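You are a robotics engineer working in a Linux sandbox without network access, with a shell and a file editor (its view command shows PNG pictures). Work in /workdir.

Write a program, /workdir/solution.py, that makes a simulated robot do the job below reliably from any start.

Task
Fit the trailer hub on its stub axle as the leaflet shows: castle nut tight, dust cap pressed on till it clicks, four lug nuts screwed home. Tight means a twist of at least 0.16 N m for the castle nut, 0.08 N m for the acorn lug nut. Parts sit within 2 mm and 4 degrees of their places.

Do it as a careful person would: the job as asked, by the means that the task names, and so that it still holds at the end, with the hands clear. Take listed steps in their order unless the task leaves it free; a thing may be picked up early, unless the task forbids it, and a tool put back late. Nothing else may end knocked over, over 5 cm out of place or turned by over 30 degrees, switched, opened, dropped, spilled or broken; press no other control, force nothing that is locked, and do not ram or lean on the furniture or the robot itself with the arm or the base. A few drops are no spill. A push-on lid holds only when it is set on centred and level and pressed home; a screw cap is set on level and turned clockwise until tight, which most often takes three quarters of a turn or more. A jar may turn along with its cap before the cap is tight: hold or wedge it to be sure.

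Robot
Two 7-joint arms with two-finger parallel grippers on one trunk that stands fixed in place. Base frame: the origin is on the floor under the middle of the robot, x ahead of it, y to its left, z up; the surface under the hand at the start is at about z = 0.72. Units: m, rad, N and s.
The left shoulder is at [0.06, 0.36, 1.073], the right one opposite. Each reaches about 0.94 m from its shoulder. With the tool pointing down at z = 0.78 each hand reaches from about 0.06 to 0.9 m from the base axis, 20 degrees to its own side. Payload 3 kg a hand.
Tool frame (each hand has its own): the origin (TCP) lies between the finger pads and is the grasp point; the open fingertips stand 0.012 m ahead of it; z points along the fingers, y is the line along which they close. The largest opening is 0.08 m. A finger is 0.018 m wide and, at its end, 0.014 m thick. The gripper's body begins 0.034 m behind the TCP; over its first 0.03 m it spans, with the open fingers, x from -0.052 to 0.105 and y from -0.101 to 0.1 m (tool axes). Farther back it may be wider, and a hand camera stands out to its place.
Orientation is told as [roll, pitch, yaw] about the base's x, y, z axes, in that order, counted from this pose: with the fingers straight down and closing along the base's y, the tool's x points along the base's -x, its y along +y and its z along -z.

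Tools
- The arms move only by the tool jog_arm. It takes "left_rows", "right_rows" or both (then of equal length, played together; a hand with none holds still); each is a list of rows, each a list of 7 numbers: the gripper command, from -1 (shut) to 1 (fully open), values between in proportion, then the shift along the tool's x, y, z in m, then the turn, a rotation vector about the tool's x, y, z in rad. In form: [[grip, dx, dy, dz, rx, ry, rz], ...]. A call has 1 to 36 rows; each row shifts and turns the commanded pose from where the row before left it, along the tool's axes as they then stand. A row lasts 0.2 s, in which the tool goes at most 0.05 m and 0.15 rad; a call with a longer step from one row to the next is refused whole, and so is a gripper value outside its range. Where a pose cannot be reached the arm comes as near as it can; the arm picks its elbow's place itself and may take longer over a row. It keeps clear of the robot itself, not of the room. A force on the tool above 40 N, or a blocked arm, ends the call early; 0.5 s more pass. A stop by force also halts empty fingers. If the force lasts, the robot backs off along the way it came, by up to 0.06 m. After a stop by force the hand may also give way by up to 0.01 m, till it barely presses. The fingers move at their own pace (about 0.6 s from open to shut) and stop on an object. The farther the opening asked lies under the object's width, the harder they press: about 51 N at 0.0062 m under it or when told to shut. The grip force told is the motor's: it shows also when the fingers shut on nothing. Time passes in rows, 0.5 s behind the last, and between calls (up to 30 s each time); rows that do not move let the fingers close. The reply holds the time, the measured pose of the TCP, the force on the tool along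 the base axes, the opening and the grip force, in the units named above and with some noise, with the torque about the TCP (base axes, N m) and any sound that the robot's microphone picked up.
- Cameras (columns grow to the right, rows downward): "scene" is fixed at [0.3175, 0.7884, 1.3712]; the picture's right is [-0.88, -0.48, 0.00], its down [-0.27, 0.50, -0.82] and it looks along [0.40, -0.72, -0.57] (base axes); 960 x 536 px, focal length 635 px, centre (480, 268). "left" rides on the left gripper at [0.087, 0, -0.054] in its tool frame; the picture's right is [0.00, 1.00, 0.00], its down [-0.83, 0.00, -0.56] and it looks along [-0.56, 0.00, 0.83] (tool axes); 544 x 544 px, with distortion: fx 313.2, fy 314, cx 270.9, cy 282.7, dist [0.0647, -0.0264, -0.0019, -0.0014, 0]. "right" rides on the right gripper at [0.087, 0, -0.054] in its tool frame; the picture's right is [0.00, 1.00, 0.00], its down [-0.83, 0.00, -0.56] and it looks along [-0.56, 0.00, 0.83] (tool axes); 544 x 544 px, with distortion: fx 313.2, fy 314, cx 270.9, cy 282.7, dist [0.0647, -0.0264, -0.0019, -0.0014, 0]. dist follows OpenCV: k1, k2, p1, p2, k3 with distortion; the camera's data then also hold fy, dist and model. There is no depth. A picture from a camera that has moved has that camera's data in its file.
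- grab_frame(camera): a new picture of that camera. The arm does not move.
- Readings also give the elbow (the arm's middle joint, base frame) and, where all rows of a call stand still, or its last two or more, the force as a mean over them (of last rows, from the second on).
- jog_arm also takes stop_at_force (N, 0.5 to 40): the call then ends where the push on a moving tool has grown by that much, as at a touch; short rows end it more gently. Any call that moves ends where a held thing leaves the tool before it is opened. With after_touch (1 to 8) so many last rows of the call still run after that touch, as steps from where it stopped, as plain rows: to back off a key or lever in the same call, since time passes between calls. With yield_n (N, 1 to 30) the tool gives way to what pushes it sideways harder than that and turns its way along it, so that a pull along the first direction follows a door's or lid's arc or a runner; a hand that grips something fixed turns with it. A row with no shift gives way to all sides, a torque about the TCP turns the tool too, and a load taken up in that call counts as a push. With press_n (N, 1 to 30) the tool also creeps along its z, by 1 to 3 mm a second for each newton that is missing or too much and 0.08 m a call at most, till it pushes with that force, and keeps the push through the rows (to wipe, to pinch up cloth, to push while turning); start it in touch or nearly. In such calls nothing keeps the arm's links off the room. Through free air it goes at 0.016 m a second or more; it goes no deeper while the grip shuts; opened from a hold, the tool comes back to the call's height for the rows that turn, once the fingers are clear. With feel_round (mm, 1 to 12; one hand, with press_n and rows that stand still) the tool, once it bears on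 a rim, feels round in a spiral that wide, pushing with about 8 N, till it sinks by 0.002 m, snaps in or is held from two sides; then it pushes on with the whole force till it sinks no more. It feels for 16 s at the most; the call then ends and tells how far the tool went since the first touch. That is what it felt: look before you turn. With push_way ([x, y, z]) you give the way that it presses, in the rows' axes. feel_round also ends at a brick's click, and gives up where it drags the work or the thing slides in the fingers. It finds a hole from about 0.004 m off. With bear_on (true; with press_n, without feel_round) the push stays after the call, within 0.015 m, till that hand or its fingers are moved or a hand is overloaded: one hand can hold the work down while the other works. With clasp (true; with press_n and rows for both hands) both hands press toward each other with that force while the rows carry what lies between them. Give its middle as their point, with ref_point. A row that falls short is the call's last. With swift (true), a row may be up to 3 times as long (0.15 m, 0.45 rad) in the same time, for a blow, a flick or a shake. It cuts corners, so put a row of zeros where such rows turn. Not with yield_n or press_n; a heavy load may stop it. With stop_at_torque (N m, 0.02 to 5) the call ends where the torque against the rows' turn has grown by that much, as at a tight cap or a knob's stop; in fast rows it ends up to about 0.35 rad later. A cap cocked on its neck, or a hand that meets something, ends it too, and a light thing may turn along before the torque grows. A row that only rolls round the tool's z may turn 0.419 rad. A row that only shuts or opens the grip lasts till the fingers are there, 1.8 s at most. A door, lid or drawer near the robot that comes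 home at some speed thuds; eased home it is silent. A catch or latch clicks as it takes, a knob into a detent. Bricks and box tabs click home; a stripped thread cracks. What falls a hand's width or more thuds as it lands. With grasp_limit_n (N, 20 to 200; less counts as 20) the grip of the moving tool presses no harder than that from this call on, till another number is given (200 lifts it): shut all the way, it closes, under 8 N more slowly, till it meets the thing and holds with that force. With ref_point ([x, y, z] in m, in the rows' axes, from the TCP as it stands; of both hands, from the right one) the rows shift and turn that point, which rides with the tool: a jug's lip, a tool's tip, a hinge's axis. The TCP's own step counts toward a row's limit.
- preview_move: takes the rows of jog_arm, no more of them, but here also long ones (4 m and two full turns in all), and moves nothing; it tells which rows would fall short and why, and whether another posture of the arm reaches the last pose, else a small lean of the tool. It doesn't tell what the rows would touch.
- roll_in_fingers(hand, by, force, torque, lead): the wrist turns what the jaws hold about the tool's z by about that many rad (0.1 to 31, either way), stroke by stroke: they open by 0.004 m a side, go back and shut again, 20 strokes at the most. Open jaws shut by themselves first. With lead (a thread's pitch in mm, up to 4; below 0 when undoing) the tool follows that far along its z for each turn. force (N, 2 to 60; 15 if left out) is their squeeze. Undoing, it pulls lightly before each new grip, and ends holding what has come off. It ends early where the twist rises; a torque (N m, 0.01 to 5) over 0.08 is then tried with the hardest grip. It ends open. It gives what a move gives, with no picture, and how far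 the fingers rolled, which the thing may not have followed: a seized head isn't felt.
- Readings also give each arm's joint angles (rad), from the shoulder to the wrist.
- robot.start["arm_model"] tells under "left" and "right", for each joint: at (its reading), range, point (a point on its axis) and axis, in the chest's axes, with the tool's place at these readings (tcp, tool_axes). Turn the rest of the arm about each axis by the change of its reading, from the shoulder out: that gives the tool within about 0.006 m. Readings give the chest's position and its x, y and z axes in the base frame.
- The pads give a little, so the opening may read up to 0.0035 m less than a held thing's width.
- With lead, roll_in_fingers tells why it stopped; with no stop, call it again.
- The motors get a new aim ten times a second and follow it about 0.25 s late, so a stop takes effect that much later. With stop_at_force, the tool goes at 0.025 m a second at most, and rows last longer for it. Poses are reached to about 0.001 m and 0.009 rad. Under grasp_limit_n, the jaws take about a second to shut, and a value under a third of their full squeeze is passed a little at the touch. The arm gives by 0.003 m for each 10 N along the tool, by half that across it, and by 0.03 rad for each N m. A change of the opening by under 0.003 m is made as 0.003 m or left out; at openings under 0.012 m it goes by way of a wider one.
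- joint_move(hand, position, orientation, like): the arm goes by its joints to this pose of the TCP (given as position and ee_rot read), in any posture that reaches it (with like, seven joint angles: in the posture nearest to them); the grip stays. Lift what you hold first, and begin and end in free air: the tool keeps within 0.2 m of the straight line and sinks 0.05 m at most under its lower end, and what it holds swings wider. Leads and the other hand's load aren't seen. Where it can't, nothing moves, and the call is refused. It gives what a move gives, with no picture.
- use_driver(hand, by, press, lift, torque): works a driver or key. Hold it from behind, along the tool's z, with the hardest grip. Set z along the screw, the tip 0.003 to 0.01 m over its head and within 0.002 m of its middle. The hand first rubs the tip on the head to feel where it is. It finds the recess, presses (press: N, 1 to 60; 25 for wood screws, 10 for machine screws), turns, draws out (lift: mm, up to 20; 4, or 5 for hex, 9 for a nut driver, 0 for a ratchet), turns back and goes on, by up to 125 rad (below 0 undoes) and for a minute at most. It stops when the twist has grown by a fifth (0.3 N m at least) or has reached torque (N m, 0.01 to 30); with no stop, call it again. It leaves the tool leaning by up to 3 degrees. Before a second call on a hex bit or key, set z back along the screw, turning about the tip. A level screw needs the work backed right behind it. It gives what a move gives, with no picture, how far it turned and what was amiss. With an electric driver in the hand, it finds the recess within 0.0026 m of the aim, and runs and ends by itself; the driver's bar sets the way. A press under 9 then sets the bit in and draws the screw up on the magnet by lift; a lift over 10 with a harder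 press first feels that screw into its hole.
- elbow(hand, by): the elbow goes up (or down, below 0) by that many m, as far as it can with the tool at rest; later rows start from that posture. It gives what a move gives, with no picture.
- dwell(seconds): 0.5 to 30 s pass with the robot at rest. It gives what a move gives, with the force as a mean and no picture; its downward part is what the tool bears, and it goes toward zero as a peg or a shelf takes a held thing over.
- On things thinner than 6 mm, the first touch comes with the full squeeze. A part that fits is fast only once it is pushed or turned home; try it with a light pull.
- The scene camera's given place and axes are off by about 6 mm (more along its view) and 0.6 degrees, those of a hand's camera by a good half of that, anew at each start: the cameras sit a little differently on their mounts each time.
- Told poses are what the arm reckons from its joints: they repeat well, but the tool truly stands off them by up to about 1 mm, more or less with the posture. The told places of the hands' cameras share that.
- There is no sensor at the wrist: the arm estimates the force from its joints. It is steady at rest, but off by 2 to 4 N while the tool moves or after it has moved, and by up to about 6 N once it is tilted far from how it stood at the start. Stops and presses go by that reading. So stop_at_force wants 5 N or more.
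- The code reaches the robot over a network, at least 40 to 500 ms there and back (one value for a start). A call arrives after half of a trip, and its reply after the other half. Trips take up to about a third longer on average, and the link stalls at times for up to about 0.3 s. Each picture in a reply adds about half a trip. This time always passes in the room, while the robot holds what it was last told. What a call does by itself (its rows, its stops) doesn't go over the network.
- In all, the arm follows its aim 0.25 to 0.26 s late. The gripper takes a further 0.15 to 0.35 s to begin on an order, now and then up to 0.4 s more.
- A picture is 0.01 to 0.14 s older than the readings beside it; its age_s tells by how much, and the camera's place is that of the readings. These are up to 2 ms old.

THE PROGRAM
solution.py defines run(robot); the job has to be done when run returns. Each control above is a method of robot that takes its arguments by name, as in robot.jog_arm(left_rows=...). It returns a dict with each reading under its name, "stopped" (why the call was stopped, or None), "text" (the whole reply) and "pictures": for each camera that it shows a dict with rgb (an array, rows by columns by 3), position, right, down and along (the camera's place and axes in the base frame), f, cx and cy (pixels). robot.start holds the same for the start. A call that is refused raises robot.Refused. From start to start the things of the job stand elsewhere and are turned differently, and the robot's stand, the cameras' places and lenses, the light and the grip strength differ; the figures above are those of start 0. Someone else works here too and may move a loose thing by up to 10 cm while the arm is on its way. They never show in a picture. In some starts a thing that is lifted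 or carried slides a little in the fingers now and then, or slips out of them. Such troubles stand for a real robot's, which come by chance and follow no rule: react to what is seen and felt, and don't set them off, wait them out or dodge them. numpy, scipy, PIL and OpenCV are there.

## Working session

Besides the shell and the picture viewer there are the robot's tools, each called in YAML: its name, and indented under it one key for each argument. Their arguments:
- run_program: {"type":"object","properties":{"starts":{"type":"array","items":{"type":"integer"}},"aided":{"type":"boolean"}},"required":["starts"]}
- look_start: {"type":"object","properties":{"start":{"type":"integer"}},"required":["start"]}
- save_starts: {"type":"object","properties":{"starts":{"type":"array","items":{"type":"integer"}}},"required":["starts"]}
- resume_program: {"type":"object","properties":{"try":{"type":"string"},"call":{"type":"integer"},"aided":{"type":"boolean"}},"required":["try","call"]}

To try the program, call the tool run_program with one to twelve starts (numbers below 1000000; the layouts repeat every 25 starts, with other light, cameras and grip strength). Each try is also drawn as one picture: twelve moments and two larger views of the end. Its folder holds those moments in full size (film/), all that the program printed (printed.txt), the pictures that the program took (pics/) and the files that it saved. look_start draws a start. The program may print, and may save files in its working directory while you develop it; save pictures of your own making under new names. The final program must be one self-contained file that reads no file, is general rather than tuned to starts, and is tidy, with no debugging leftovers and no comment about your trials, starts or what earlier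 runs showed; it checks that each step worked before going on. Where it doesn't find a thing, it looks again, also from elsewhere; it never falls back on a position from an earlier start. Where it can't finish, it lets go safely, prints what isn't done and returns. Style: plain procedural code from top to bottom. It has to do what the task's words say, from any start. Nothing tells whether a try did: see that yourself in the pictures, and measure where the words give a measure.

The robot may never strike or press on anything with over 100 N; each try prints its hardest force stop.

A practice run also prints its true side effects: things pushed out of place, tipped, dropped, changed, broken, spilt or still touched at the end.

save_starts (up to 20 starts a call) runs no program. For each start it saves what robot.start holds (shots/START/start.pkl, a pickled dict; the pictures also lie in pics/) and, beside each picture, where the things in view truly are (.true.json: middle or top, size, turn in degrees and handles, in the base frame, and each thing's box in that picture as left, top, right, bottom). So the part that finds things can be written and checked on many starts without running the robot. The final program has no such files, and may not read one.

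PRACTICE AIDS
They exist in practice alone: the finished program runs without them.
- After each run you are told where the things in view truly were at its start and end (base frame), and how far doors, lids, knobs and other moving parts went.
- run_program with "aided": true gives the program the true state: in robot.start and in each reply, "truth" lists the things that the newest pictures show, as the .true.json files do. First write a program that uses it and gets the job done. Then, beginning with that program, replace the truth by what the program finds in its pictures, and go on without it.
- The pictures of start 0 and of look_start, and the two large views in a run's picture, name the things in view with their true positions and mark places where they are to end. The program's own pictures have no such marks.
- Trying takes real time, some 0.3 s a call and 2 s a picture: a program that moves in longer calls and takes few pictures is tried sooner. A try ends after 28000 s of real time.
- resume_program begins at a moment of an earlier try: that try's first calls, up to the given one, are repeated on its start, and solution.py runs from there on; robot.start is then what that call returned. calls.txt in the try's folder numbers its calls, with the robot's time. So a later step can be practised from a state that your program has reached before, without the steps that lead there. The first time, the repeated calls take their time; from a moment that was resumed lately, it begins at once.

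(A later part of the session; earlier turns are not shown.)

```bash
cd /workdir; wc -l src/*.py; cat src/a_head.py src/b_motion.py src/c_plan.py
```

```text
   61 src/a_head.py
  135 src/b_motion.py
  138 src/c_plan.py
  143 src/d_camera.py
   82 src/e_shapes.py
  101 src/f_fit.py
  130 src/g_find.py
  104 src/h_things.py
  338 src/i_grasp.py
  168 src/j_mount.py
  148 src/k_lugs.py
   50 src/l_run.py
 1598 total
"""Fit the trailer hub on its stub axle, in the order of the leaflet.

All places are in the board's frame: its origin is the point of the board's top under the axle, its
axes are those of the robot's base. A pose is a pair of a place and a matrix of axes.
"""
from types import SimpleNamespace

import cv2
import numpy as np
from scipy.optimize import least_squares
from scipy.spatial import ConvexHull
from scipy.spatial.transform import Rotation

MM = 0.001
DEG = np.pi / 180
UP = np.array([0.0, 0.0, 1.0])
CHANCE = np.random.default_rng(0)

# The robot.
TOOL_DOWN = np.diag([-1.0, 1.0, -1.0])
SHOULDER = {"left": np.array([0.06, 0.36, 1.073]), "right": np.array([0.06, -0.36, 1.073])}
PARKING = {"left": np.array([0.68, 0.59, 0.98]), "right": np.array([0.68, -0.59, 0.98])}
PLAIN_POSTURE = [0, 0.45, 0, 1.8, 0, 1.0, 0]
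YAW_MIDDLE = {"left": -45 * DEG, "right": 45 * DEG}
UPPER_ARM, FOREARM, WRIST_OFFSET, HAND_LENGTH = 0.3266, 0.3928, 0.088, 0.207
CAMERA_PLACE = np.array([87, 0, -54]) * MM
CAMERA_AXIS = np.array([-0.5631, 0.0, 0.8264])
FINGERTIP = 12.2 * MM
FULL_OPENING = 80 * MM

# The fixture.
BOARD_HEIGHT = 0.732
PLATE_HOLES = np.array([[x, y, 10] for x in (-55, 55) for y in (-70, 70)]) * MM
PEGS = {"seal": (-105, 165), "inner bearing": (-105, 245), "outer bearing": (-105, -165), "washer": (-105, -245)}
# Upright solids in mm: middle x and y, half length and width, radius of the corners, top.
FIXTURE = np.array([[0, 0, 2000, 2000, 0, -12],      # table
                    [-10, 0, 170, 365, 0, 0],        # board
                    [152.5, 0, 7.5, 365, 0, 16],     # rail
                    [0, 0, 70, 85, 0, 10],           # axle plate
                    [0, 0, 0, 0, 22, 36],            # shoulder of the axle
                    [0, 0, 0, 0, 12.5, 126],         # spindle
                    [-105, 165, 0, 0, 21, 13], [-105, 245, 0, 0, 18, 16],
                    [-105, -165, 0, 0, 18, 16], [-105, -245, 0, 0, 15, 13]]) * MM
# The room that loose parts may take up: any part, and the small ones.
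ANY_PART = np.array([[0, 0, 200, 420, 0, 80]]) * MM
LITTER = np.array([[0, 0, 2000, 2000, 0, 22]]) * MM

# The parts. In mm: the width between the fingers, the least and most height of the grip over the middle, how far
# aside of the pads the middle may be, and its height once fitted. Then the steps in degrees at which the fingers meet
# it squarely, the grip's force, and the share of its outline that has to show in pictures.
PARTS = {kind: SimpleNamespace(width=width * MM, low=low * MM, high=high * MM, aside=aside * MM, seat=seat * MM,
                               step=step, force=force, share=share)
         for kind, width, low, high, aside, seat, step, force, share in (
             ("seal", 50, 3, 10.5, 7, 33, 15, 200, 0.22),
             ("inner bearing", 45, 0, 7.5, 7, 43.5, 15, 45, 0.22),
             ("hub", 58, 27, 30, 15, 69, 90, 70, 0.2),
             ("outer bearing", 45, 10, 13, 7, 103, 15, 30, 0.22),
             ("washer", 38, 8.3, 11.5, 7, 111.5, 15, 20, 0.22),
             ("castle nut", 30, 6, 12, 11, 121, 60, 40, 0.15),
             ("dust cap", 57, 5, 12.5, 9, 118, 15, 20, 0.2),
             ("lug nut", 21, 2.5, 10, 7.5, 77.5, 90, 40, 0.15))}


# ---------------------------------------------------------------- poses and motion

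def turn(vector):
    return Rotation.from_rotvec(vector).as_matrix()


def unit(vector):
    return vector / np.maximum(np.linalg.norm(vector, axis=-1, keepdims=True), 1e-12)


def heading(angle):
    return np.array([np.cos(angle), np.sin(angle), 0.0])


def wrapped(angle, period=2 * np.pi):
    return (angle + period / 2) % period - period / 2


def attitude(yaw, pitch=0.0):
    """Axes of the tool. A positive pitch lowers the camera and points the fingers along the yaw."""
    angles = np.stack(np.broadcast_arrays(yaw, np.negative(pitch)), -1)
    return Rotation.from_euler("ZY", angles).as_matrix() @ TOOL_DOWN


def yaw_middle(arm, place):
    out = place - arm.shoulder
    return YAW_MIDDLE[arm.name] + np.arctan2(out[..., 1], out[..., 0])


def lean_and_yaw(arm, place, axes):
    """Split tool axes into a lean from the vertical and a yaw that lies in the wrist's range."""
    hinge = np.cross(-UP, axes[..., 2])
    lean = unit(hinge) * np.arccos(np.clip(-axes[..., 2:, 2], -1, 1))
    level = turn(-lean) @ axes @ TOOL_DOWN
    middle = yaw_middle(arm, place)
    return lean, middle + wrapped(np.arctan2(level[..., 1, 0], level[..., 0, 0]) - middle)


def route(arm, start, goal, step=40 * MM, angle=0.14):
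    """Poses on the straight way from one pose to another, one for each row."""
    lean0, yaw0 = lean_and_yaw(arm, *start)
    lean1, yaw1 = lean_and_yaw(arm, *goal)
    swing = np.linalg.norm(lean1 - lean0) + abs(yaw1 - yaw0)
    count = max(1, int(np.ceil(max(np.linalg.norm(goal[0] - start[0]) / step, swing / angle))))
    shares = np.arange(1, count + 1)[:, None] / count
    axes = turn(lean0 + (lean1 - lean0) * shares) @ attitude(yaw0 + (yaw1 - yaw0) * shares[:, 0])
    return list(zip(start[0] + (goal[0] - start[0]) * shares, axes))


def take_reading(arm, reply):
    arm.place = np.array(reply[arm.name + "_position"]) - arm.origin
    arm.axes = Rotation.from_euler("xyz", reply[arm.name + "_ee_rot"]).as_matrix() @ TOOL_DOWN
    arm.force = np.array(reply[arm.name + "_force"])
    arm.width = reply[arm.name + "_width"]
    arm.text = reply["text"]
    arm.stopped = reply["stopped"]
    arm.heard += arm.text.partition("heard:")[2].partition("\n")[0]


def make_arm(robot, name):
    arm = SimpleNamespace(robot=robot, name=name, opening=FULL_OPENING, held=None, heard="", mount=np.zeros(6),
                          origin=np.zeros(3), shoulder=SHOULDER[name])
    take_reading(arm, robot.start)
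    arm.aim = (arm.place, arm.axes)
    return arm


def set_origin(arm, origin):
    """Tell the arm where the board's frame lies by its own reckoning."""
    change = origin - arm.origin
    arm.origin, arm.shoulder, arm.place = origin, arm.shoulder - change, arm.place - change
    arm.aim = (arm.aim[0] - change, arm.aim[1])


def rows_along(pose, poses, openings):
    """Rows that lead from a pose through others, and where they end. The robot takes four decimals."""
    rows = []
    for (place, axes), opening in zip(poses, openings):
        offset = (pose[1].T @ (place - pose[0])).round(4)
        swing = Rotation.from_matrix(pose[1].T @ axes).as_rotvec().round(4)
        rows.append([float(np.clip(2 * opening / FULL_OPENING - 1, -1, 1)), *offset.tolist(), *swing.tolist()])
        pose = (pose[0] + pose[1] @ offset, pose[1] @ turn(swing))
    return rows, pose


def follow(arm, poses, openings=None, **options):
    """Run the tool through the poses. True when it got to the last one."""
    openings = openings or [arm.opening] * len(poses)
    for first in range(0, len(poses), 36):
        batch = poses[first:first + 36]
        rows, end = rows_along(arm.aim, batch, openings[first:first + 36])
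        take_reading(arm, arm.robot.jog_arm(**{arm.name + "_rows": rows}, **options))
        arm.opening = openings[first + len(batch) - 1]
        if "on the row's line" in (arm.stopped or ""):
            way = unit(batch[-1][0] - arm.aim[0])
            arm.aim = (arm.aim[0] + way * (way @ (arm.place - arm.aim[0])), arm.aim[1])
            return False
        if arm.stopped or "out of reach" in arm.text:
            arm.aim = (arm.place, arm.axes)
            return False
        arm.aim = end
    return True


def true_up(arm, share):
    """Take a share of the arm's error of pose into account, so that the next move makes up for it."""
    place, axes = arm.aim
    swing = Rotation.from_matrix(arm.axes @ axes.T).as_rotvec()
    arm.aim = (place + share * (arm.place - place), turn(share * swing) @ axes)


def can_follow(arm, poses):
    """Ask the robot whether the arm gets through the poses, without moving it."""
    poses = poses[::-max(2, len(poses) // 30 + 1)][::-1]
    rows, _ = rows_along(arm.aim, poses, [arm.opening] * len(poses))
    try:
        reply = arm.robot.preview_move(**{arm.name + "_rows": rows})
    except arm.robot.Refused:
        return False
    return "would fall short" not in reply["text"]


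def move(arm, place, axes=None, step=40 * MM, angle=0.14, **options):
    goal = (np.array(place, float), arm.aim[1] if axes is None else axes)
    return follow(arm, route(arm, arm.aim, goal, step, angle), **options)


def shift(arm, offset, **options):
    return move(arm, arm.aim[0] + offset, **options)


def set_fingers(arm, opening, **options):
    return follow(arm, [arm.aim], [opening], **options)


# ---------------------------------------------------------------- reach and room

def strain(arm, places, axes):
    """How awkward tool poses are for the arm: 0 when easy, infinite beyond its reach or its wrist's range."""
    pointing = axes[..., 2]
    out = places - HAND_LENGTH * pointing - arm.shoulder
    wrist = out - WRIST_OFFSET * unit(out - np.sum(out * pointing, -1, keepdims=True) * pointing)
    distance = np.linalg.norm(wrist, axis=-1)
    spare = UPPER_ARM + FOREARM - distance
    corner = np.arccos(np.clip((distance ** 2 + FOREARM ** 2 - UPPER_ARM ** 2) / (2 * distance * FOREARM), -1, 1))
    slope = (np.arcsin(wrist[..., 2] / distance) - corner - 12 * DEG)[..., None]
    forearm = unit(wrist * [1, 1, 0]) * np.cos(slope) + UP * np.sin(slope)
    bend = np.arccos(np.clip(np.sum(forearm * pointing, -1), -1, 1))
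    twist = np.abs(lean_and_yaw(arm, places, axes)[1] - yaw_middle(arm, places))
    cost = (np.maximum(0, 1 - spare / (30 * MM)) + np.maximum(0, 1 - bend / (25 * DEG))
            + np.maximum(0, twist / (30 * DEG) - 4))
    return np.where((spare > 5 * MM) & (twist < 152 * DEG), cost, np.inf)


def block(x, y, z, spacing):
    """Points on the surface of a block that is given by its spans in mm."""
    ticks = [np.linspace(low, high, int((high - low) / spacing) + 2) for low, high in (x, y, z)]
    grid = np.stack(np.meshgrid(*ticks), -1).reshape(-1, 3)
    return grid[((grid == grid.min(0)) | (grid == grid.max(0))).any(1)] * MM


FINGER_BLOCKS = [block((-9, 9), (0, 14), (-7, 12.2), 7), block((-10, 10), (8, 20), (-15, -8), 13),
                 block((-10.5, 10.5), (11, 26), (-34, -21), 16)]
HAND_POINTS = np.concatenate([block((-20, 20), (-101, 101), (-50, -34), 17),       # palm
                              block((-32, 32), (-101, 101), (-95, -60), 36),
                              block((-55, -40), (-18, 18), (-70, -45), 26),        # plug
                              block((72, 108), (-18, 18), (-80, -45), 19),         # camera
                              block((-45, 60), (-45, 45), (-240, -110), 46)])      # wrist


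def finger_points(opening):
    """Points of both fingers, for one opening or for many."""
    finger = np.concatenate(FINGER_BLOCKS) + np.multiply.outer(opening, [[0, 0.5, 0]])
    return np.concatenate([finger, finger * [1, -1, 1]], -2)


def placed(points, places, axes):
    """Points of a thing's own frame, for one pose of it or for many."""
    return places[..., None, :] + points @ np.swapaxes(axes, -1, -2)


def clearance(points, solids):
    """How far the nearest of the points keeps from the solids and the leaflet; negative inside them."""
    x, y, z = np.moveaxis(points, -1, 0)
    least = np.maximum(np.maximum(180 * MM + 0.35 * z - x, np.abs(y) - 0.3), z - 0.26)
    for middle_x, middle_y, half_x, half_y, radius, top in solids:
        out_x, out_y = np.abs(x - middle_x) - half_x, np.abs(y - middle_y) - half_y
        beside = (np.hypot(np.maximum(out_x, 0), np.maximum(out_y, 0))
                  + np.minimum(np.maximum(out_x, out_y), 0) - radius)
        gap = np.hypot(np.maximum(beside, 0), np.maximum(z - top, 0)) + np.minimum(np.maximum(beside, z - top), 0)
        least = np.minimum(least, gap)
    return least.min(-1)


def solids_of(job, without=None):
    """Everything that a hand has to keep clear of."""
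    return np.concatenate([FIXTURE, job.unknown] + [thing.solids for thing in job.loose + job.fitted
                                                    if thing is not without])


def plan_way(arm, solids, goal, margin=12 * MM):
    """The lowest free way to a pose: up, across and down. None when there is none."""
    body = np.concatenate([HAND_POINTS, finger_points(max(arm.width, arm.opening))]
                          + ([] if arm.held is None else [placed(SHAPES[arm.held.kind].shell, *arm.held.pose)]))
    solids = np.concatenate([solids, LITTER])
    step = 40 * MM if arm.held is None else 30 * MM
    start = arm.aim
    middle = (start[0] + goal[0]) / 2
    for drawn_in in (0, 80 * MM):
        for height in np.arange(max(start[0][2], goal[0][2]), 0.42, 12 * MM):
            stops = [(np.append(place[:2], height), axes) for place, axes in (start, goal)]
            if drawn_in:
                via = route(arm, *stops)
                stops.insert(1, (np.append(middle[:2] - [drawn_in, 0], height), via[len(via) // 2][1]))
            across = [pose for leg in zip(stops, stops[1:]) for pose in route(arm, *leg, step)]
            places, axes = (np.array(column) for column in zip(*across))
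            if clearance(placed(body, places, axes), solids).min() < margin:
                continue
            if not np.isfinite(strain(arm, places[len(places) // 4:], axes[len(places) // 4:])).all():
                break
            rise = route(arm, start, stops[0], step) if height > start[0][2] + MM else []
            sink = route(arm, stops[-1], goal, step) if height > goal[0][2] + MM else []
            return rise + across + sink
    return None


def is_parked(arm):
    return np.linalg.norm(arm.place + arm.origin - PARKING[arm.name]) < 10 * MM


def park(job, arm):
    """Take a hand out of the way and bring its arm into the plain posture."""
    if is_parked(arm):
        return
    goal = (PARKING[arm.name] - arm.origin, attitude(0.0))
    way = plan_way(arm, solids_of(job), goal)
    if not (way and follow(arm, way)):
        move(arm, np.append(arm.aim[0][:2], 0.3))
    try:
        take_reading(arm, arm.robot.joint_move(hand=arm.name, position=PARKING[arm.name].tolist(),
                                               orientation=[0, 0, 0], like=PLAIN_POSTURE))
        arm.aim = goal if is_parked(arm) else (arm.place, arm.axes)
    except arm.robot.Refused:
        move(arm, *goal)


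def free_way(job, arm, goal, beyond=(), margin=12 * MM):
    """A way to a pose that is free, and that the arm can follow, on through the poses beyond. Or None.

    Where the arm's posture forbids it, the arm starts afresh from its parking place.
    """
    for _ in range(2):
        way = plan_way(arm, solids_of(job), goal, margin)
        if way is None or can_follow(arm, [*way, *beyond]):
            return way
        if is_parked(arm):
            break
        park(job, arm)
    return None


def travel(job, arm, goal, beyond=(), margin=12 * MM):
    way = free_way(job, arm, goal, beyond, margin)
    if not (way and follow(arm, way)):
        return False
    true_up(arm, 0.3)
    return True


def other_arm(job, arm):
    return job.right if arm is job.left else job.left
```

```bash
cd /workdir; cat src/i_grasp.py
```

```text
# ---------------------------------------------------------------- choosing a grasp

def is_upside_down(thing):
    return thing.pose[1][2, 2] < -0.7


def taking_frame(thing):
    """Axes of a thing of which z points to the side that the hand comes from; x runs along a lying lug nut."""
    along = thing.pose[1][:, 2]
    if thing.kind == "lug nut" and abs(along[2]) < 0.7:
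        across = unit(np.cross(UP, along))
        return np.array([along, across, np.cross(along, across)]).T
    return thing.pose[1] @ UPSIDE_DOWN if is_upside_down(thing) else thing.pose[1]


def upright_pitch(along):
    """The tool's pitch at which a part stands upright, from the part's axis in the tool's frame."""
    return np.arctan2(-along[..., 0], -along[..., 2])


def fit_for_mounting(kind, along):
    middle = 38 * DEG if kind == "lug nut" else 0
    return (np.abs(upright_pitch(along) - middle) < 14 * DEG) & (np.abs(along[..., 1]) < np.sin(8 * DEG))


def way_out(axes):
    """The steepest direction in which open fingers leave what lies between them."""
    return unit(UP - axes[..., 2:, 1] * axes[..., 1])


def grasp_choices(job, arm, thing, mounting):
    """Tool poses at a thing with what they cost, cheapest first; the room that they need isn't checked yet."""
    kind, part, frame = thing.kind, PARTS[thing.kind], taking_frame(thing)
    low = part.low if mounting or kind == "hub" else min(part.low, 4 * MM)
    pitches = [-52, -45, -37, -30, -20, -10, 0, 15, 25] + ([38, 50, 62] if frame[2, 2] < 0.7 else [])
    yaws, pitches, heights, aside, spare = (grid.ravel() for grid in np.meshgrid(
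        np.arange(0, 360, 15) * DEG, np.array(pitches) * DEG, np.arange(low, part.high + 0.1 * MM, 1.5 * MM),
        np.array([0] if mounting else [0, -3, 3, -6, 6]) * MM, np.array([16, 9, 5]) * MM))
    askew = wrapped(yaws, part.step * DEG)
    axes = frame @ attitude(yaws, pitches)
    out = way_out(axes) if frame[2, 2] > 0.7 else frame[:, 2]
    offsets = heights[:, None] * out + aside[:, None] * np.cross(out, axes[..., 1])
    places, along = thing.pose[0] + offsets, thing.pose[1][:, 2] @ axes
    usable = (np.abs(askew) < 31 * DEG) & (axes[:, 2, 2] < -0.4)
    usable &= np.abs(np.sum(offsets * axes[..., 0], 1)) < part.aside + (20 * MM if kind == "hub" else 0) * (1 - frame[2, 2])
    if mounting:
        usable &= (np.abs(askew) < DEG) & fit_for_mounting(kind, along)
    cost = np.full(len(places), np.inf)
    cost[usable] = strain(arm, places[usable], axes[usable])
    if mounting and kind != "lug nut":
        pitch = upright_pitch(along[usable])
        cost[usable] += np.abs(pitch) + 0.5 * strain(arm, np.tile(0.15 * UP, (len(pitch), 1)), attitude(0.0, pitch))
    cost += (50 * (heights - low) + 70 * np.abs(aside) + 35 * (16 * MM - spare) + 4 * askew ** 2
             + 0.4 * (1 + axes[:, 2, 2]) + np.abs(axes[:, 2, 1]) + np.maximum(0, pitches - 25 * DEG)
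             + 0.05 * np.abs(lean_and_yaw(arm, places, axes)[1] - yaw_middle(arm, places))
             + CHANCE.uniform(0, 0.02 + 0.15 * min(job.setbacks, 4), len(cost)))
    order = np.argsort(cost)[:np.isfinite(cost).sum()]
    squared = frame @ attitude((yaws if kind == "seal" else yaws - askew)[order], pitches[order])
    return cost[order], places[order], axes[order], spare[order], np.swapaxes(squared, 1, 2) @ thing.pose[1]


def grasps(job, arm, thing, mounting, count=6):
    """The best ways to take a thing, either as it has to be mounted or just to carry it."""
    cost, places, axes, spare, gripped = grasp_choices(job, arm, thing, mounting)
    solids = solids_of(job, thing)
    gaps = np.array([clearance(thing.pose[0][None] * [1, 1, 0], [solid]) for solid in solids])
    close, hull = solids[gaps < 80 * MM], placed(SHAPES[thing.kind].hull, *thing.pose)
    found = []
    for some in np.array_split(np.arange(len(cost)), len(cost) // 150 + 1):
        if not len(some) or len(found) >= count and cost[some[0]] > found[count - 1].cost:
            break
        local = (hull - places[some, None]) @ axes[some]
        opening = np.minimum(2 * np.abs(local[..., 1]).max(1) + spare[some], 76 * MM)
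        fingers = placed(finger_points(opening), places[some], axes[some])
        shut = clearance(placed(finger_points(PARTS[thing.kind].width), places[some], axes[some]), FIXTURE[:4])
        room = np.minimum(*(clearance(fingers + rise * way_out(axes[some, None]), close) for rise in (3 * MM, 15 * MM)))
        free = ((np.minimum(shut, clearance(fingers, close)) > 0.3 * MM) & (room > 1.2 * MM)
                & (local[..., 2].min(1) > -31 * MM))
        for best, width, gap in zip(some[free], opening[free], room[free]):
            hand = clearance(placed(HAND_POINTS, places[best], axes[best]), solids[gaps < 0.25])
            if hand > 3 * MM:
                tight = max(0, 1 - gap / (4 * MM)) + 0.5 * max(0, 1 - hand / (10 * MM))
                found.append(SimpleNamespace(cost=cost[best] + tight, pose=(places[best], axes[best]), opening=width,
                                             gripped=gripped[best]))
        found.sort(key=lambda grasp: grasp.cost)
    return found[:count]


# ---------------------------------------------------------------- picking up and setting down

HOVER = 40 * MM


def in_hand(arm, pose):
    """A pose in the tool's frame, midway between the fingers."""
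    return (pose[0] - arm.place) @ arm.axes * [1, 0, 1], arm.axes.T @ pose[1]


def held_pose(arm):
    return arm.place + arm.axes @ arm.held.pose[0], arm.axes @ arm.held.pose[1]


def holding_at(held, place, yaw, pitch):
    """Tool poses that bring the middle of the held part to a place."""
    axes = attitude(yaw, pitch)
    return place - axes @ held.pose[0], axes


def see_held(arm):
    """Check in a picture that the part is in the hand, and note how it has slid or swung in the fingers.

    One picture tells distance badly, so a part that seems to have moved little is taken to have slid straight down.
    """
    held, view, (place, axes) = arm.held, snap(arm), held_pose(arm)
    starts = [(place + arm.axes @ [x * MM, 0, z * MM], turn(arm.axes[:, 1] * swing * DEG) @ axes)
              for x, z, swing in ((0, 0, 0), (0, 1, 0), (0, 5, 0), (5, 0, 0), (-5, 0, 0), (0, 0, 20), (0, 0, -20))]
    shape = SQUEEZED_SEAL if held.kind == "seal" else SHAPES[held.kind]
    fits = [refine(shape, pose, [view], np.array([2, 0.3, 2]) * MM, np.array([1.5, 6, 2]) * DEG, frame=arm.axes)
            for pose in starts]
    best = max(fits, key=lambda fit: fit.score)
    if best.share < 0.8 * PARTS[held.kind].share:
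        return False
    good = [fit.pose for fit in fits if fit.score > 0.88 * best.score]
    moved = np.median([pose[0] for pose in good], 0) - place
    swing = np.arcsin(np.median([np.cross(axes[:, 2], pose[1][:, 2]) @ arm.axes[:, 1] for pose in good]))
    depth, rise = np.linalg.lstsq(np.array([unit(place - view.place), UP]).T, moved, rcond=None)[0]
    if abs(depth) < 5 * MM:
        moved = rise * UP
    if np.linalg.norm(moved) > 1.5 * MM or abs(swing) > 4 * DEG:
        held.pose = in_hand(arm, (place + moved, turn(arm.axes[:, 1] * swing * (abs(swing) > 4 * DEG)) @ axes))
    return True


def still_holds(arm):
    """Whether the part is still in the hand. The soft seal can't be felt, so it has to be seen."""
    if arm.held.kind == "seal":
        return see_held(arm)
    return 0.75 * PARTS[arm.held.kind].width < arm.width < PARTS[arm.held.kind].width + 10 * MM


def carry_through(arm, poses):
    """Follow the poses with a part in the hand. False when it is lost or the arm is held up."""
    for _ in range(3):
        if follow(arm, poses):
            return arm.held.kind == "seal" or still_holds(arm)
        if "left the tool" not in (arm.stopped or "") or not still_holds(arm):
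            return False
        nearest = np.argmin([np.linalg.norm(place - arm.place) + 0.1 * np.linalg.norm(axes - arm.axes)
                             for place, axes in poses])
        poses = route(arm, arm.aim, poses[nearest]) + poses[nearest + 1:]
    return False


def let_go(arm, rise=HOVER):
    """Open the fingers a little and draw them away from the part."""
    width = max(arm.width, PARTS[arm.held.kind].width) if arm.held else arm.width
    arm.held = None
    set_fingers(arm, min(width + 9 * MM, FULL_OPENING))
    shift(arm, rise * way_out(arm.aim[1]), step=15 * MM)


def pick_up(job, arm, thing, options):
    """Take a thing by the first grasp that the arm can reach. True when it hangs in the hand."""
    kind, part = thing.kind, PARTS[thing.kind]
    for grasp in options:
        (place, axes), arm.opening = grasp.pose, grasp.opening
        hover = (place + HOVER * way_out(axes), axes)
        if travel(job, arm, hover, route(arm, hover, grasp.pose, 10 * MM)):
            break
    else:
        return False
    fit = refine(SHAPES[kind], thing.pose, [snap(arm)], 0.7 * MM, 2 * DEG, (1, 1, 1, 0, 0, 0))
    if fit.share < 0.6 * part.share or np.linalg.norm(fit.pose[0] - thing.pose[0]) > 3 * MM:
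        return False
    move(arm, place - (1.5 * MM * UP if kind == "washer" else 0), step=10 * MM, stop_at_force=7)
    if np.linalg.norm(arm.place - place) > 3 * MM:
        move(arm, hover[0], step=15 * MM)
        return False
    set_fingers(arm, 46 * MM if kind == "seal" else 0, grasp_limit_n=part.force)
    arm.held = SimpleNamespace(kind=kind, pose=(in_hand(arm, thing.pose)[0], grasp.gripped),
                               up=taking_frame(thing)[:, 2] @ thing.pose[1])
    if kind != "seal" and not still_holds(arm):
        let_go(arm)
        return False
    job.loose = [other for other in job.loose if other is not thing]
    return carry_through(arm, route(arm, arm.aim, hover, (21 if kind == "seal" else 8) * MM))


def turn_over(job, giver):
    """Pass a part that hangs upside down to the other hand, which takes it by its top. Gives the arm that has it."""
    taker, held, part = other_arm(job, giver), giver.held, PARTS[giver.held.kind]
    side = np.sign(taker.shoulder[1] - giver.shoulder[1])
    meeting = np.array([-0.14, -giver.origin[1], 0.24])
    axes = turn([side * np.pi / 2, 0, 0]) @ attitude(0.0, upright_pitch(-held.pose[1][:, 2]))
    way = free_way(job, giver, (meeting - axes @ held.pose[0], axes))
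    if not (way and carry_through(giver, way) and see_held(giver)):
        return giver
    place, top = held_pose(giver)[0], held_pose(giver)[1][:, 2]
    axes = turn([-side * np.pi / 2, 0, 0]) @ attitude(-side * np.pi / 2)
    grip = (place + max(part.low, 6 * MM) * top, axes)
    ready = (grip[0] - 0.15 * axes[:, 2], axes)
    taker.opening = opening = min(part.width + 20 * MM, FULL_OPENING)
    if not travel(job, taker, ready, route(taker, ready, grip)):
        return giver
    move(taker, grip[0] - 35 * MM * axes[:, 2])
    if move(taker, grip[0], step=10 * MM, stop_at_force=9):
        set_fingers(taker, 0, grasp_limit_n=part.force)
        taker.held = SimpleNamespace(kind=held.kind, pose=in_hand(taker, held_pose(giver)), up=UP)
    leaving, staying = (giver, taker) if taker.held and still_holds(taker) else (taker, giver)
    leaving.held = None
    set_fingers(leaving, opening)
    shift(leaving, -0.1 * leaving.aim[1][:, 2], step=20 * MM)
    park(job, leaving)
    return staying


def with_stack(job):
    """The bench as it will be once the hub and its cap stand on the axle."""
    stack = [make_thing(kind, (PARTS[kind].seat * UP, UPRIGHT)) for kind in ("hub", "dust cap")]
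    return SimpleNamespace(**{**vars(job), "fitted": job.fitted + stack})


def resting_pitch(arm):
    """The tool's pitch that brings the held part as near to level on the board as the hand allows."""
    held = arm.held
    for pitch in np.linspace(1, 0, 15) * upright_pitch(held.pose[1] @ held.up):
        height = -(placed(SHAPES[held.kind].hull, *held.pose) @ attitude(0.0, pitch)[2]).min()
        if height + (HAND_POINTS @ attitude(0.0, pitch)[2]).min() > 4 * MM:
            break
    return pitch, max(height - MM, MM - (finger_points(arm.width) @ attitude(0.0, pitch)[2]).min())


def set_down(job, arm):
    """Put the held part on a free spot of the board where the left hand can take it as it has to be mounted."""
    held, shape, solids = arm.held, SHAPES[arm.held.kind], solids_of(job)
    pitch, height = resting_pitch(arm)
    x, y, yaws = (grid.ravel() for grid in np.meshgrid(np.arange(-155, 130, 20) * MM, np.arange(-330, 340, 20) * MM,
                                                       np.arange(0, 360, 20) * DEG))
    spots = np.stack([x, y, np.full(len(x), height + attitude(0.0, pitch)[2] @ held.pose[0])], -1)
    places, axes = holding_at(held, spots, yaws, pitch)
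    room = clearance(spots[:, None] * [1, 1, 0], solids[2:]) - shape.radius
    cost = (strain(arm, places, axes) + 2 * np.linalg.norm(places - arm.place, axis=1)
            + 2 * np.maximum(0, 1 - room / (35 * MM))
            + 0.1 * np.abs(lean_and_yaw(arm, places, axes)[1] - lean_and_yaw(arm, *arm.aim)[1]))
    if held.kind == "lug nut":
        domes = axes @ held.pose[1][:, 2]
        again = attitude(np.arctan2(domes[:, 1], domes[:, 0]), -45 * DEG)
    else:
        again = attitude(yaw_middle(job.left, spots))
    cost += 2 * strain(job.left, spots, again)
    cost[(room < 10 * MM) | (x - 0.8 * shape.radius < -180 * MM) | (np.abs(y) + shape.radius > 360 * MM)] = np.inf
    for best in np.argsort(cost)[:min(np.isfinite(cost).sum(), 150)]:
        goal, thing = (places[best], axes[best]), make_thing(held.kind, (spots[best], axes[best] @ held.pose[1]))
        if clearance(placed(HAND_POINTS, *goal), solids) < 2.5 * MM:
            continue
        if not grasps(with_stack(job), job.left, thing, taking_frame(thing)[2, 2] > 0.97 and not is_upside_down(thing), 1):
            continue
        hover = (goal[0] + 25 * MM * UP, goal[1])
        way = free_way(job, arm, hover, route(arm, hover, goal, 10 * MM))
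        if way:
            if not carry_through(arm, way):
                return False
            move(arm, goal[0], step=2.5 * MM, stop_at_force=6)
            job.loose.append(thing)
            let_go(arm)
            return True
    return False


def recover(job, arm):
    """After a step that went wrong: put down what is still held, or look for it where it fell."""
    job.setbacks += 1
    if arm.held and still_holds(arm) and set_down(job, arm):
        return
    if arm.held and still_holds(arm):
        move(arm, arm.aim[0] * [1, 1, 0], step=2.5 * MM, stop_at_force=6)
    if arm.held:
        place = arm.place
        let_go(arm)
        job.empty = []
        search(job, place)


def best_plan(job, things, mounting):
    """The easiest way to take one of the things. Moving it first counts as dearer than taking it for mounting."""
    ways = [(job.left, False, 1.2), (job.right, False, 1.2)] + [(job.left, True, 0)] * mounting
    plans = [SimpleNamespace(cost=options[0].cost + penalty, thing=thing, arm=arm, mounting=direct, options=options)
             for thing in things for arm, direct, penalty in ways
             for options in [grasps(job, arm, thing, direct)] if options]
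    none = SimpleNamespace(cost=np.inf, thing=things[0], arm=nearer_arm(job, things[0].pose[0]), options=[])
    return min(plans, key=lambda plan: plan.cost, default=none)


def carry_out(job, plan):
    """Go one step on with a plan: look at its thing, or take it. True when the thing is held for mounting."""
    arm, thing = plan.arm, plan.thing
    if thing.looked is not arm:
        if not inspect(job, arm, thing):
            search(job, thing.pose[0])
        return False
    park(job, other_arm(job, arm))
    if pick_up(job, arm, thing, plan.options):
        if is_upside_down(thing):
            arm = turn_over(job, arm)
        if plan.mounting or set_down(job, arm):
            return plan.mounting
    thing.looked = None
    recover(job, arm)
    return False


def fetch(job, kind):
    """Get a part into the left hand, held as it has to be mounted. Parts that lie awkwardly are moved first."""
    searches = 0
    for _ in range(24):
        things = [thing for thing in job.loose if thing.kind == kind]
        if not things and searches == 4:
            break
        if not things:
            search(job)
            searches += 1
            job.setbacks += 1
        elif carry_out(job, best_plan(job, things, True)):
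            return True
    return False


def clear_behind_axle(job):
    """Bring those parts to the front that the hub would hide from the hands."""
    for _ in range(12):
        plans = [best_plan(job, [thing], False) for thing in job.loose
                 if thing.kind in ("castle nut", "dust cap", "lug nut")]
        plans = [plan for plan in plans if best_plan(with_stack(job), [plan.thing], True).cost > plan.cost + 0.6]
        if not plans:
            return
        carry_out(job, min(plans, key=lambda plan: plan.cost))
```

```bash
cd /workdir; cat src/j_mount.py src/k_lugs.py src/l_run.py
```

```text
# ---------------------------------------------------------------- fitting the parts on the axle

AXLE_TOP, SPINDLE_TOP = 126 * MM, 112 * MM
TAPS = np.array([[0, 0, 0]] + [radius * heading(angle * DEG) for radius, first in ((1.1, 0), (2.2, 30))
                               for angle in range(first, 360, 60)]) * MM


def held_height(arm):
    return (arm.place + arm.axes @ arm.held.pose[0])[2]


def bring_over(job, arm, place, yaw):
    """Carry the held part, upright, to a place, and allow for any slide in the fingers on the way."""
    for _ in range(3):
        goal = holding_at(arm.held, place, yaw, upright_pitch(arm.held.pose[1][:, 2]))
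        near = np.linalg.norm(goal[0] - arm.aim[0]) < 20 * MM
        way = route(arm, arm.aim, goal, 10 * MM) if near else plan_way(arm, solids_of(job), goal, 8 * MM)
        before = arm.held.pose
        if not (way and carry_through(arm, way) and see_held(arm)):
            return False
        if not fit_for_mounting(arm.held.kind, arm.held.pose[1][:, 2]):
            return False
        if arm.held.pose is before:
            return True
    return True


def lower_onto(arm, rim, narrow, bottom, taps):
    """Lower the held part over a rim and through a narrow place; the heights are those of its middle.

    The hand steers onto its line while the part still has play. Where that lands on the rim, it tries beside.
    """
    (start, axes), top = arm.aim, held_height(arm)
    for offset in taps:
        line = start + offset - top * UP
        move(arm, line + top * UP, axes)
        for height in np.linspace(top, narrow + 1.5 * MM, 4)[1:]:
            true_up(arm, 0.6)
            if not move(arm, line + height * UP, axes, step=10 * MM, stop_at_force=6):
                break
        else:
            true_up(arm, 0.6)
            if move(arm, line + max(narrow - 8 * MM, bottom) * UP, axes, step=2 * MM, stop_at_force=6):
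                move(arm, line + bottom * UP, axes, step=10 * MM, stop_at_force=6)
        if held_height(arm) < rim - 3 * MM:
            return True
        move(arm, np.append(arm.aim[0][:2], start[2]), axes, step=10 * MM)
        if not still_holds(arm):
            break
    return False


def lowest_height(job, arm):
    """How low the held part's middle can be brought over the axle before the hand meets something."""
    heights = np.arange(PARTS[arm.held.kind].seat - 2 * MM, held_height(arm), 0.5 * MM)
    places = arm.aim[0] + (heights[:, None] - held_height(arm)) * UP
    body = np.concatenate([HAND_POINTS, finger_points(arm.width)])
    return heights[np.argmax(clearance(placed(body, places, arm.aim[1]), solids_of(job)) > 1.5 * MM)]


def thread_on_spindle(job, arm):
    """Lower a ring or the hub over the spindle as far as the hand goes, and let it slide down to its seat."""
    rim = AXLE_TOP + SHAPES[arm.held.kind].foot
    narrow = rim if arm.held.kind == "washer" else rim - AXLE_TOP + SPINDLE_TOP
    if not bring_over(job, arm, (rim + 10 * MM) * UP, 0.0):
        return False
    if not lower_onto(arm, rim, narrow, lowest_height(job, arm), TAPS):
        return False
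    let_go(arm, 0.17 - arm.place[2])
    return True


def push_down(job, arm, kind, yaw):
    """Level a ring that hangs askew on the spindle, with a fingertip on either side, so that it slides down."""
    arm.opening = 44 * MM if kind == "hub" else 28 * MM
    if travel(arm, solids_of(job), (0.16 * UP, attitude(yaw)), margin=4 * MM):
        bottom = max(PARTS[kind].seat + SHAPES[kind].foot + FINGERTIP, 98 * MM)
        move(arm, bottom * UP, attitude(yaw), step=2 * MM, stop_at_force=15)
        move(arm, 0.16 * UP, step=15 * MM)


def screw_on_castle_nut(job, arm):
    """Set the castle nut on its thread and turn it clockwise, stroke by stroke, till it is tight twice running."""
    rim = AXLE_TOP + SHAPES["castle nut"].foot
    first, last, height = 60 * DEG, -180 * DEG, 129.5 * MM
    if not (bring_over(job, arm, (rim + 10 * MM) * UP, first) and lower_onto(arm, rim, rim, rim - 8 * MM, TAPS)):
        return False
    arm.held, yaw, stops = None, first, 0
    for _ in range(18):
        set_fingers(arm, 40 * MM)
        move(arm, height * UP, attitude(yaw), angle=0.4)
        set_fingers(arm, 0, grasp_limit_n=40)
        if not 27 * MM < arm.width < 36 * MM:
            break
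        end = max(last, yaw - 240 * DEG) if stops == 0 else yaw - 60 * DEG
        finished = move(arm, (height - 1.5 * MM * (yaw - end) / (2 * np.pi)) * UP, attitude(end), angle=0.12, stop_at_torque=0.45)
        turned = yaw - lean_and_yaw(arm, arm.place, arm.axes)[1]
        stops = 0 if finished else 1 if turned > 20 * DEG else stops + 1
        if stops == 2:
            break
        yaw = first - (turned + first - yaw + 5 * DEG) % (60 * DEG) + 5 * DEG
    let_go(arm)
    return stops == 2


def press_on_cap(job, arm):
    """Set the cap on the hub and press it down with the shut fingertips till it clicks."""
    seat = PARTS["dust cap"].seat
    if not bring_over(job, arm, (seat + 40 * MM) * UP, 0.0):
        return False
    if not lower_onto(arm, seat + 10 * MM, seat + 8 * MM, seat - 2 * MM, TAPS):
        return False
    heard = arm.text
    let_go(arm)
    set_fingers(arm, 0, grasp_limit_n=20)
    home = seat + SHAPES["dust cap"].foot + FINGERTIP
    for force in (25, 32, 38):
        move(arm, (home + 10 * MM) * UP, attitude(0.0), step=10 * MM)
        move(arm, (home - 15 * MM) * UP, step=2 * MM, stop_at_force=force)
        heard += arm.text
        if "snap" in heard or "click" in heard:
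            break
    move(arm, (home + HOVER) * UP, step=15 * MM)
    return "snap" in heard or "click" in heard


def shows_brass(view, radius, height):
    """Whether the near side of a circle round the axle is yellow."""
    toward = np.arctan2(view.place[1], view.place[0])
    points = np.array([radius * heading(toward + angle * DEG) + height * UP for angle in range(-90, 91, 10)])
    red, _, blue = np.median(cv2.remap(view.rgb, np.float32(project(view, points))[None], None, cv2.INTER_LINEAR)[0], 0)
    return blue < 0.75 * red


def is_seated(job, kind):
    """Look whether the part that was fitted last sits on the axle at its height."""
    seat, views = PARTS[kind].seat, []
    for _ in range(2):
        views += look_at(job, job.left, seat * UP, 0.14 + SHAPES[kind].radius, 2, views, job.fitted[-1])
        fit = fit_upright(kind, views, np.zeros(3), np.array([seat]))
        if (fit.share > PARTS[kind].share and abs(fit.pose[0][2] - seat) < 2 * MM
                and (kind != "washer" or any(shows_brass(view, 16 * MM, seat + 1.5 * MM) for view in views))):
            return True
    return False


def fit_on_axle(job, kind):
    """Fetch a part, fit it and see that it sits at its height."""
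    mount = {"castle nut": screw_on_castle_nut, "dust cap": press_on_cap}.get(kind, thread_on_spindle)
    for _ in range(5):
        if not fetch(job, kind):
            return False
        if not mount(job, job.left):
            job.setbacks += 1
            recover(job, job.left)
            if not lacking(job, kind):
                continue
        job.fitted.append(make_thing(kind, (PARTS[kind].seat * UP, UPRIGHT)))
        for yaw in (-90, 0, -135) if mount is thread_on_spindle else ():
            if is_seated(job, kind):
                return True
            push_down(job, job.left, kind, yaw * DEG)
        if is_seated(job, kind):
            return True
        job.fitted.pop()
    return False


# ---------------------------------------------------------------- the lug nuts

# Each nut is screwed on at the same angle round the axle, where the left hand has room; the hub is turned to it.
WORK_ANGLE = 135 * DEG
STUD_TOP = 81.5 * MM
LUG_PITCH = 1.27 * MM


def at_stud(angle, height, swing):
    """The tool's pose with a nut between its fingertips, leaning away from the hub and swung round the stud."""
    axes = attitude(angle - np.pi + swing, 30 * DEG)
    return STUD_CIRCLE * heading(angle) + height * UP - 5 * MM * axes[:, 2], axes


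def swung(angle, height, start, end, step):
    return [at_stud(angle, height, swing) for swing in np.linspace(start, end, int(abs(end - start) / step) + 2)[1:]]


def reach_stud(job, arm, pose, opening):
    """Bring the open fingers round a stud or its nut, from above."""
    arm.opening = opening
    if not travel(arm, solids_of(job), (pose[0] - HOVER * pose[1][:, 2], pose[1]), margin=4 * MM):
        return False
    move(arm, pose[0], step=10 * MM, stop_at_force=7)
    if np.linalg.norm(arm.place - pose[0]) < 3 * MM:
        arm.aim = pose if not arm.stopped else arm.aim
        return True
    leave_stud(arm, opening)
    return False


def leave_stud(arm, opening=34 * MM):
    arm.held = None
    set_fingers(arm, opening)
    shift(arm, -HOVER * arm.aim[1][:, 2], step=10 * MM)


def look_at_stud(job):
    """The angle of the stud that is nearest to the work angle, and the height of a nut on it, if there is one."""
    hub = next(thing for thing in job.fitted if thing.kind == "hub")
    views = look_at(job, job.left, STUD_CIRCLE * heading(WORK_ANGLE) + 70 * MM * UP, 0.16, 3, subject=hub)
    fit = fit_upright("hub", views, np.zeros(3), np.array([PARTS["hub"].seat]))
    if fit.share < 0.12:
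        return None, None
    studs = placed(STUD_CIRCLE * np.array([heading(angle * DEG) for angle in range(45, 360, 90)]), *fit.pose)
    stud = studs[np.argmax(studs @ heading(WORK_ANGLE))]
    angle = np.arctan2(stud[1], stud[0]) % (2 * np.pi)
    hub.solids = make_thing("hub", (hub.pose[0], turn(UP * (angle - 45 * DEG)))).solids
    hub.solids[3::2, 4:] = 12 * MM, 100 * MM
    nut = fit_upright("lug nut", views, stud, np.arange(76, 97, 2) * MM)
    return angle, nut.pose[0][2] if nut.share > 0.12 else None


def turn_hub(job, arm, angle, has_nut):
    """Take the stud that stands at an angle between the fingers and lead it round to the work angle."""
    height, width = 78 * MM, 26 * MM if has_nut else 15 * MM
    swing = np.clip(WORK_ANGLE - angle, -30 * DEG, 30 * DEG)
    if not reach_stud(job, arm, at_stud(angle, height, swing), width + 12 * MM):
        return
    set_fingers(arm, width)
    shares = np.linspace(0, 1, int(abs(WORK_ANGLE - angle) / (5 * DEG)) + 2)[1:]
    follow(arm, [at_stud(angle + share * (WORK_ANGLE - angle), height, swing * (1 - share)) for share in shares])
    set_fingers(arm, 0, grasp_limit_n=20)
    leave_stud(arm)


def set_nut_on_stud(job, arm, angle):
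    """Lower the held nut onto the stud and give it a first turn."""
    stud, rim, yaw = STUD_CIRCLE * heading(angle), STUD_TOP + SHAPES["lug nut"].foot, angle - np.pi
    if not bring_over(job, arm, stud + (rim + 10 * MM) * UP, yaw):
        return False
    if not lower_onto(arm, rim - 2 * MM, rim, rim - 14 * MM, TAPS @ turn(UP * yaw).T):
        return False
    middle, pitch = arm.aim[0] + arm.aim[1] @ arm.held.pose[0], upright_pitch(arm.held.pose[1][:, 2])
    follow(arm, [holding_at(arm.held, middle, yaw - swing * DEG, pitch) for swing in (7.5, 15, 22.5, 30)])
    leave_stud(arm)
    return True


def run_down_nut(arm, angle, height, count):
    """Give the nut quick strokes of a sixth of a turn each."""
    for first in range(0, count, 3):
        level = height - first * LUG_PITCH / 6
        turning, back = (swung(angle, level, way * 30 * DEG, -way * 30 * DEG, 16 * DEG) for way in (1, -1))
        poses = back[-1:] + turning + turning[-1:] + back
        openings = [18 * MM] * (len(turning) + 1) + [29 * MM] * (len(back) + 1)
        repeats = min(3, count - first)
        if not follow(arm, poses * repeats, openings * repeats, swift=True, grasp_limit_n=200):
            return False
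    return True


def tighten_nut(arm, angle, height):
    """Turn the nut on, stroke by stroke, till the twist rises twice running."""
    swing, stops = 30 * DEG, 0
    for _ in range(22):
        set_fingers(arm, 0, grasp_limit_n=40)
        finished = follow(arm, swung(angle, height, swing, min(-30 * DEG, swing - 20 * DEG), 5 * DEG), stop_at_torque=0.35)
        reached = wrapped(lean_and_yaw(arm, arm.place, arm.axes)[1] - angle + np.pi)
        stops = 0 if finished else 1 if swing - reached > 15 * DEG else stops + 1
        if stops == 2:
            return True
        set_fingers(arm, 29 * MM)
        swing = reached + 60 * DEG if reached < -20 * DEG else reached
        follow(arm, swung(angle, height, reached, swing, 7 * DEG))
    return False


def screw_home(job, arm, angle, height):
    """Screw down the nut that stands at a height on the stud."""
    seat = PARTS["lug nut"].seat
    if not reach_stud(job, arm, at_stud(angle, height, 30 * DEG), 34 * MM):
        return False
    count = int((height - seat - 1.2 * MM) / LUG_PITCH * 6)
    tight = run_down_nut(arm, angle, height, count) and tighten_nut(arm, angle, seat + 2 * MM)
    leave_stud(arm)
    return tight


def fit_lug_nuts(job):
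    """Screw a nut home on each stud in turn, and leave the hub as the leaflet shows it."""
    arm, tight, started = job.left, False, False
    for _ in range(40):
        angle, height = look_at_stud(job)
        if angle is None:
            return False
        home = height is not None and height < PARTS["lug nut"].seat + 2 * MM
        if started and tight and home:
            job.todo.remove("lug nut")
            started = False
        if abs(angle - WORK_ANGLE) > (8 if job.todo else 2.5) * DEG:
            turn_hub(job, arm, angle, height is not None)
        elif not job.todo:
            return True
        elif height is None:
            if not fetch(job, "lug nut"):
                return False
            started, tight = set_nut_on_stud(job, arm, angle), False
            if not started:
                job.setbacks += 1
                recover(job, arm)
        elif home and not started:
            turn_hub(job, arm, angle + 90 * DEG, False)
        else:
            started, tight = True, screw_home(job, arm, angle, height)
    return False


# ---------------------------------------------------------------- the job

def get_to_know_the_bench(job, robot):
    """Find the axle, calibrate both hands' cameras on its plate and find the parts."""
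    origin = find_plate([straightened(robot.start["pictures"][name]) for name in ("left", "right")])
    if origin is None:
        return False
    views = []
    for arm in (job.right, job.left):
        set_origin(job.left, origin)
        if arm is job.right:
            set_origin(arm, origin)
        taken = calibrate(job, arm)
        if not taken:
            return False
        origin, views = arm.origin, views + taken
    search(job, views=views)
    for _ in range(8):
        doubtful = [thing for thing in job.loose if not thing.sure]
        if doubtful:
            inspect(job, nearer_arm(job, doubtful[0].pose[0]), doubtful[0])
        elif any(lacking(job, kind) for kind in PARTS):
            search(job)
    return True


def do_steps(job):
    if not job.fitted:
        clear_behind_axle(job)
    while job.todo[0] != "lug nut":
        job.setbacks = 0
        if not fit_on_axle(job, job.todo[0]):
            return False
        job.todo.pop(0)
    return fit_lug_nuts(job)


def make_job(robot):
    return SimpleNamespace(left=make_arm(robot, "left"), right=make_arm(robot, "right"), loose=[], fitted=[], empty=[],
                           unknown=ANY_PART, todo=list(PARTS) + ["lug nut"] * 3, setbacks=0)


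def run(robot):
    job = make_job(robot)
    done = get_to_know_the_bench(job, robot) and do_steps(job)
    for arm in (job.left, job.right):
        park(job, arm)
    print("The hub is fitted." if done else "Not done: " + ", ".join(job.todo))
```

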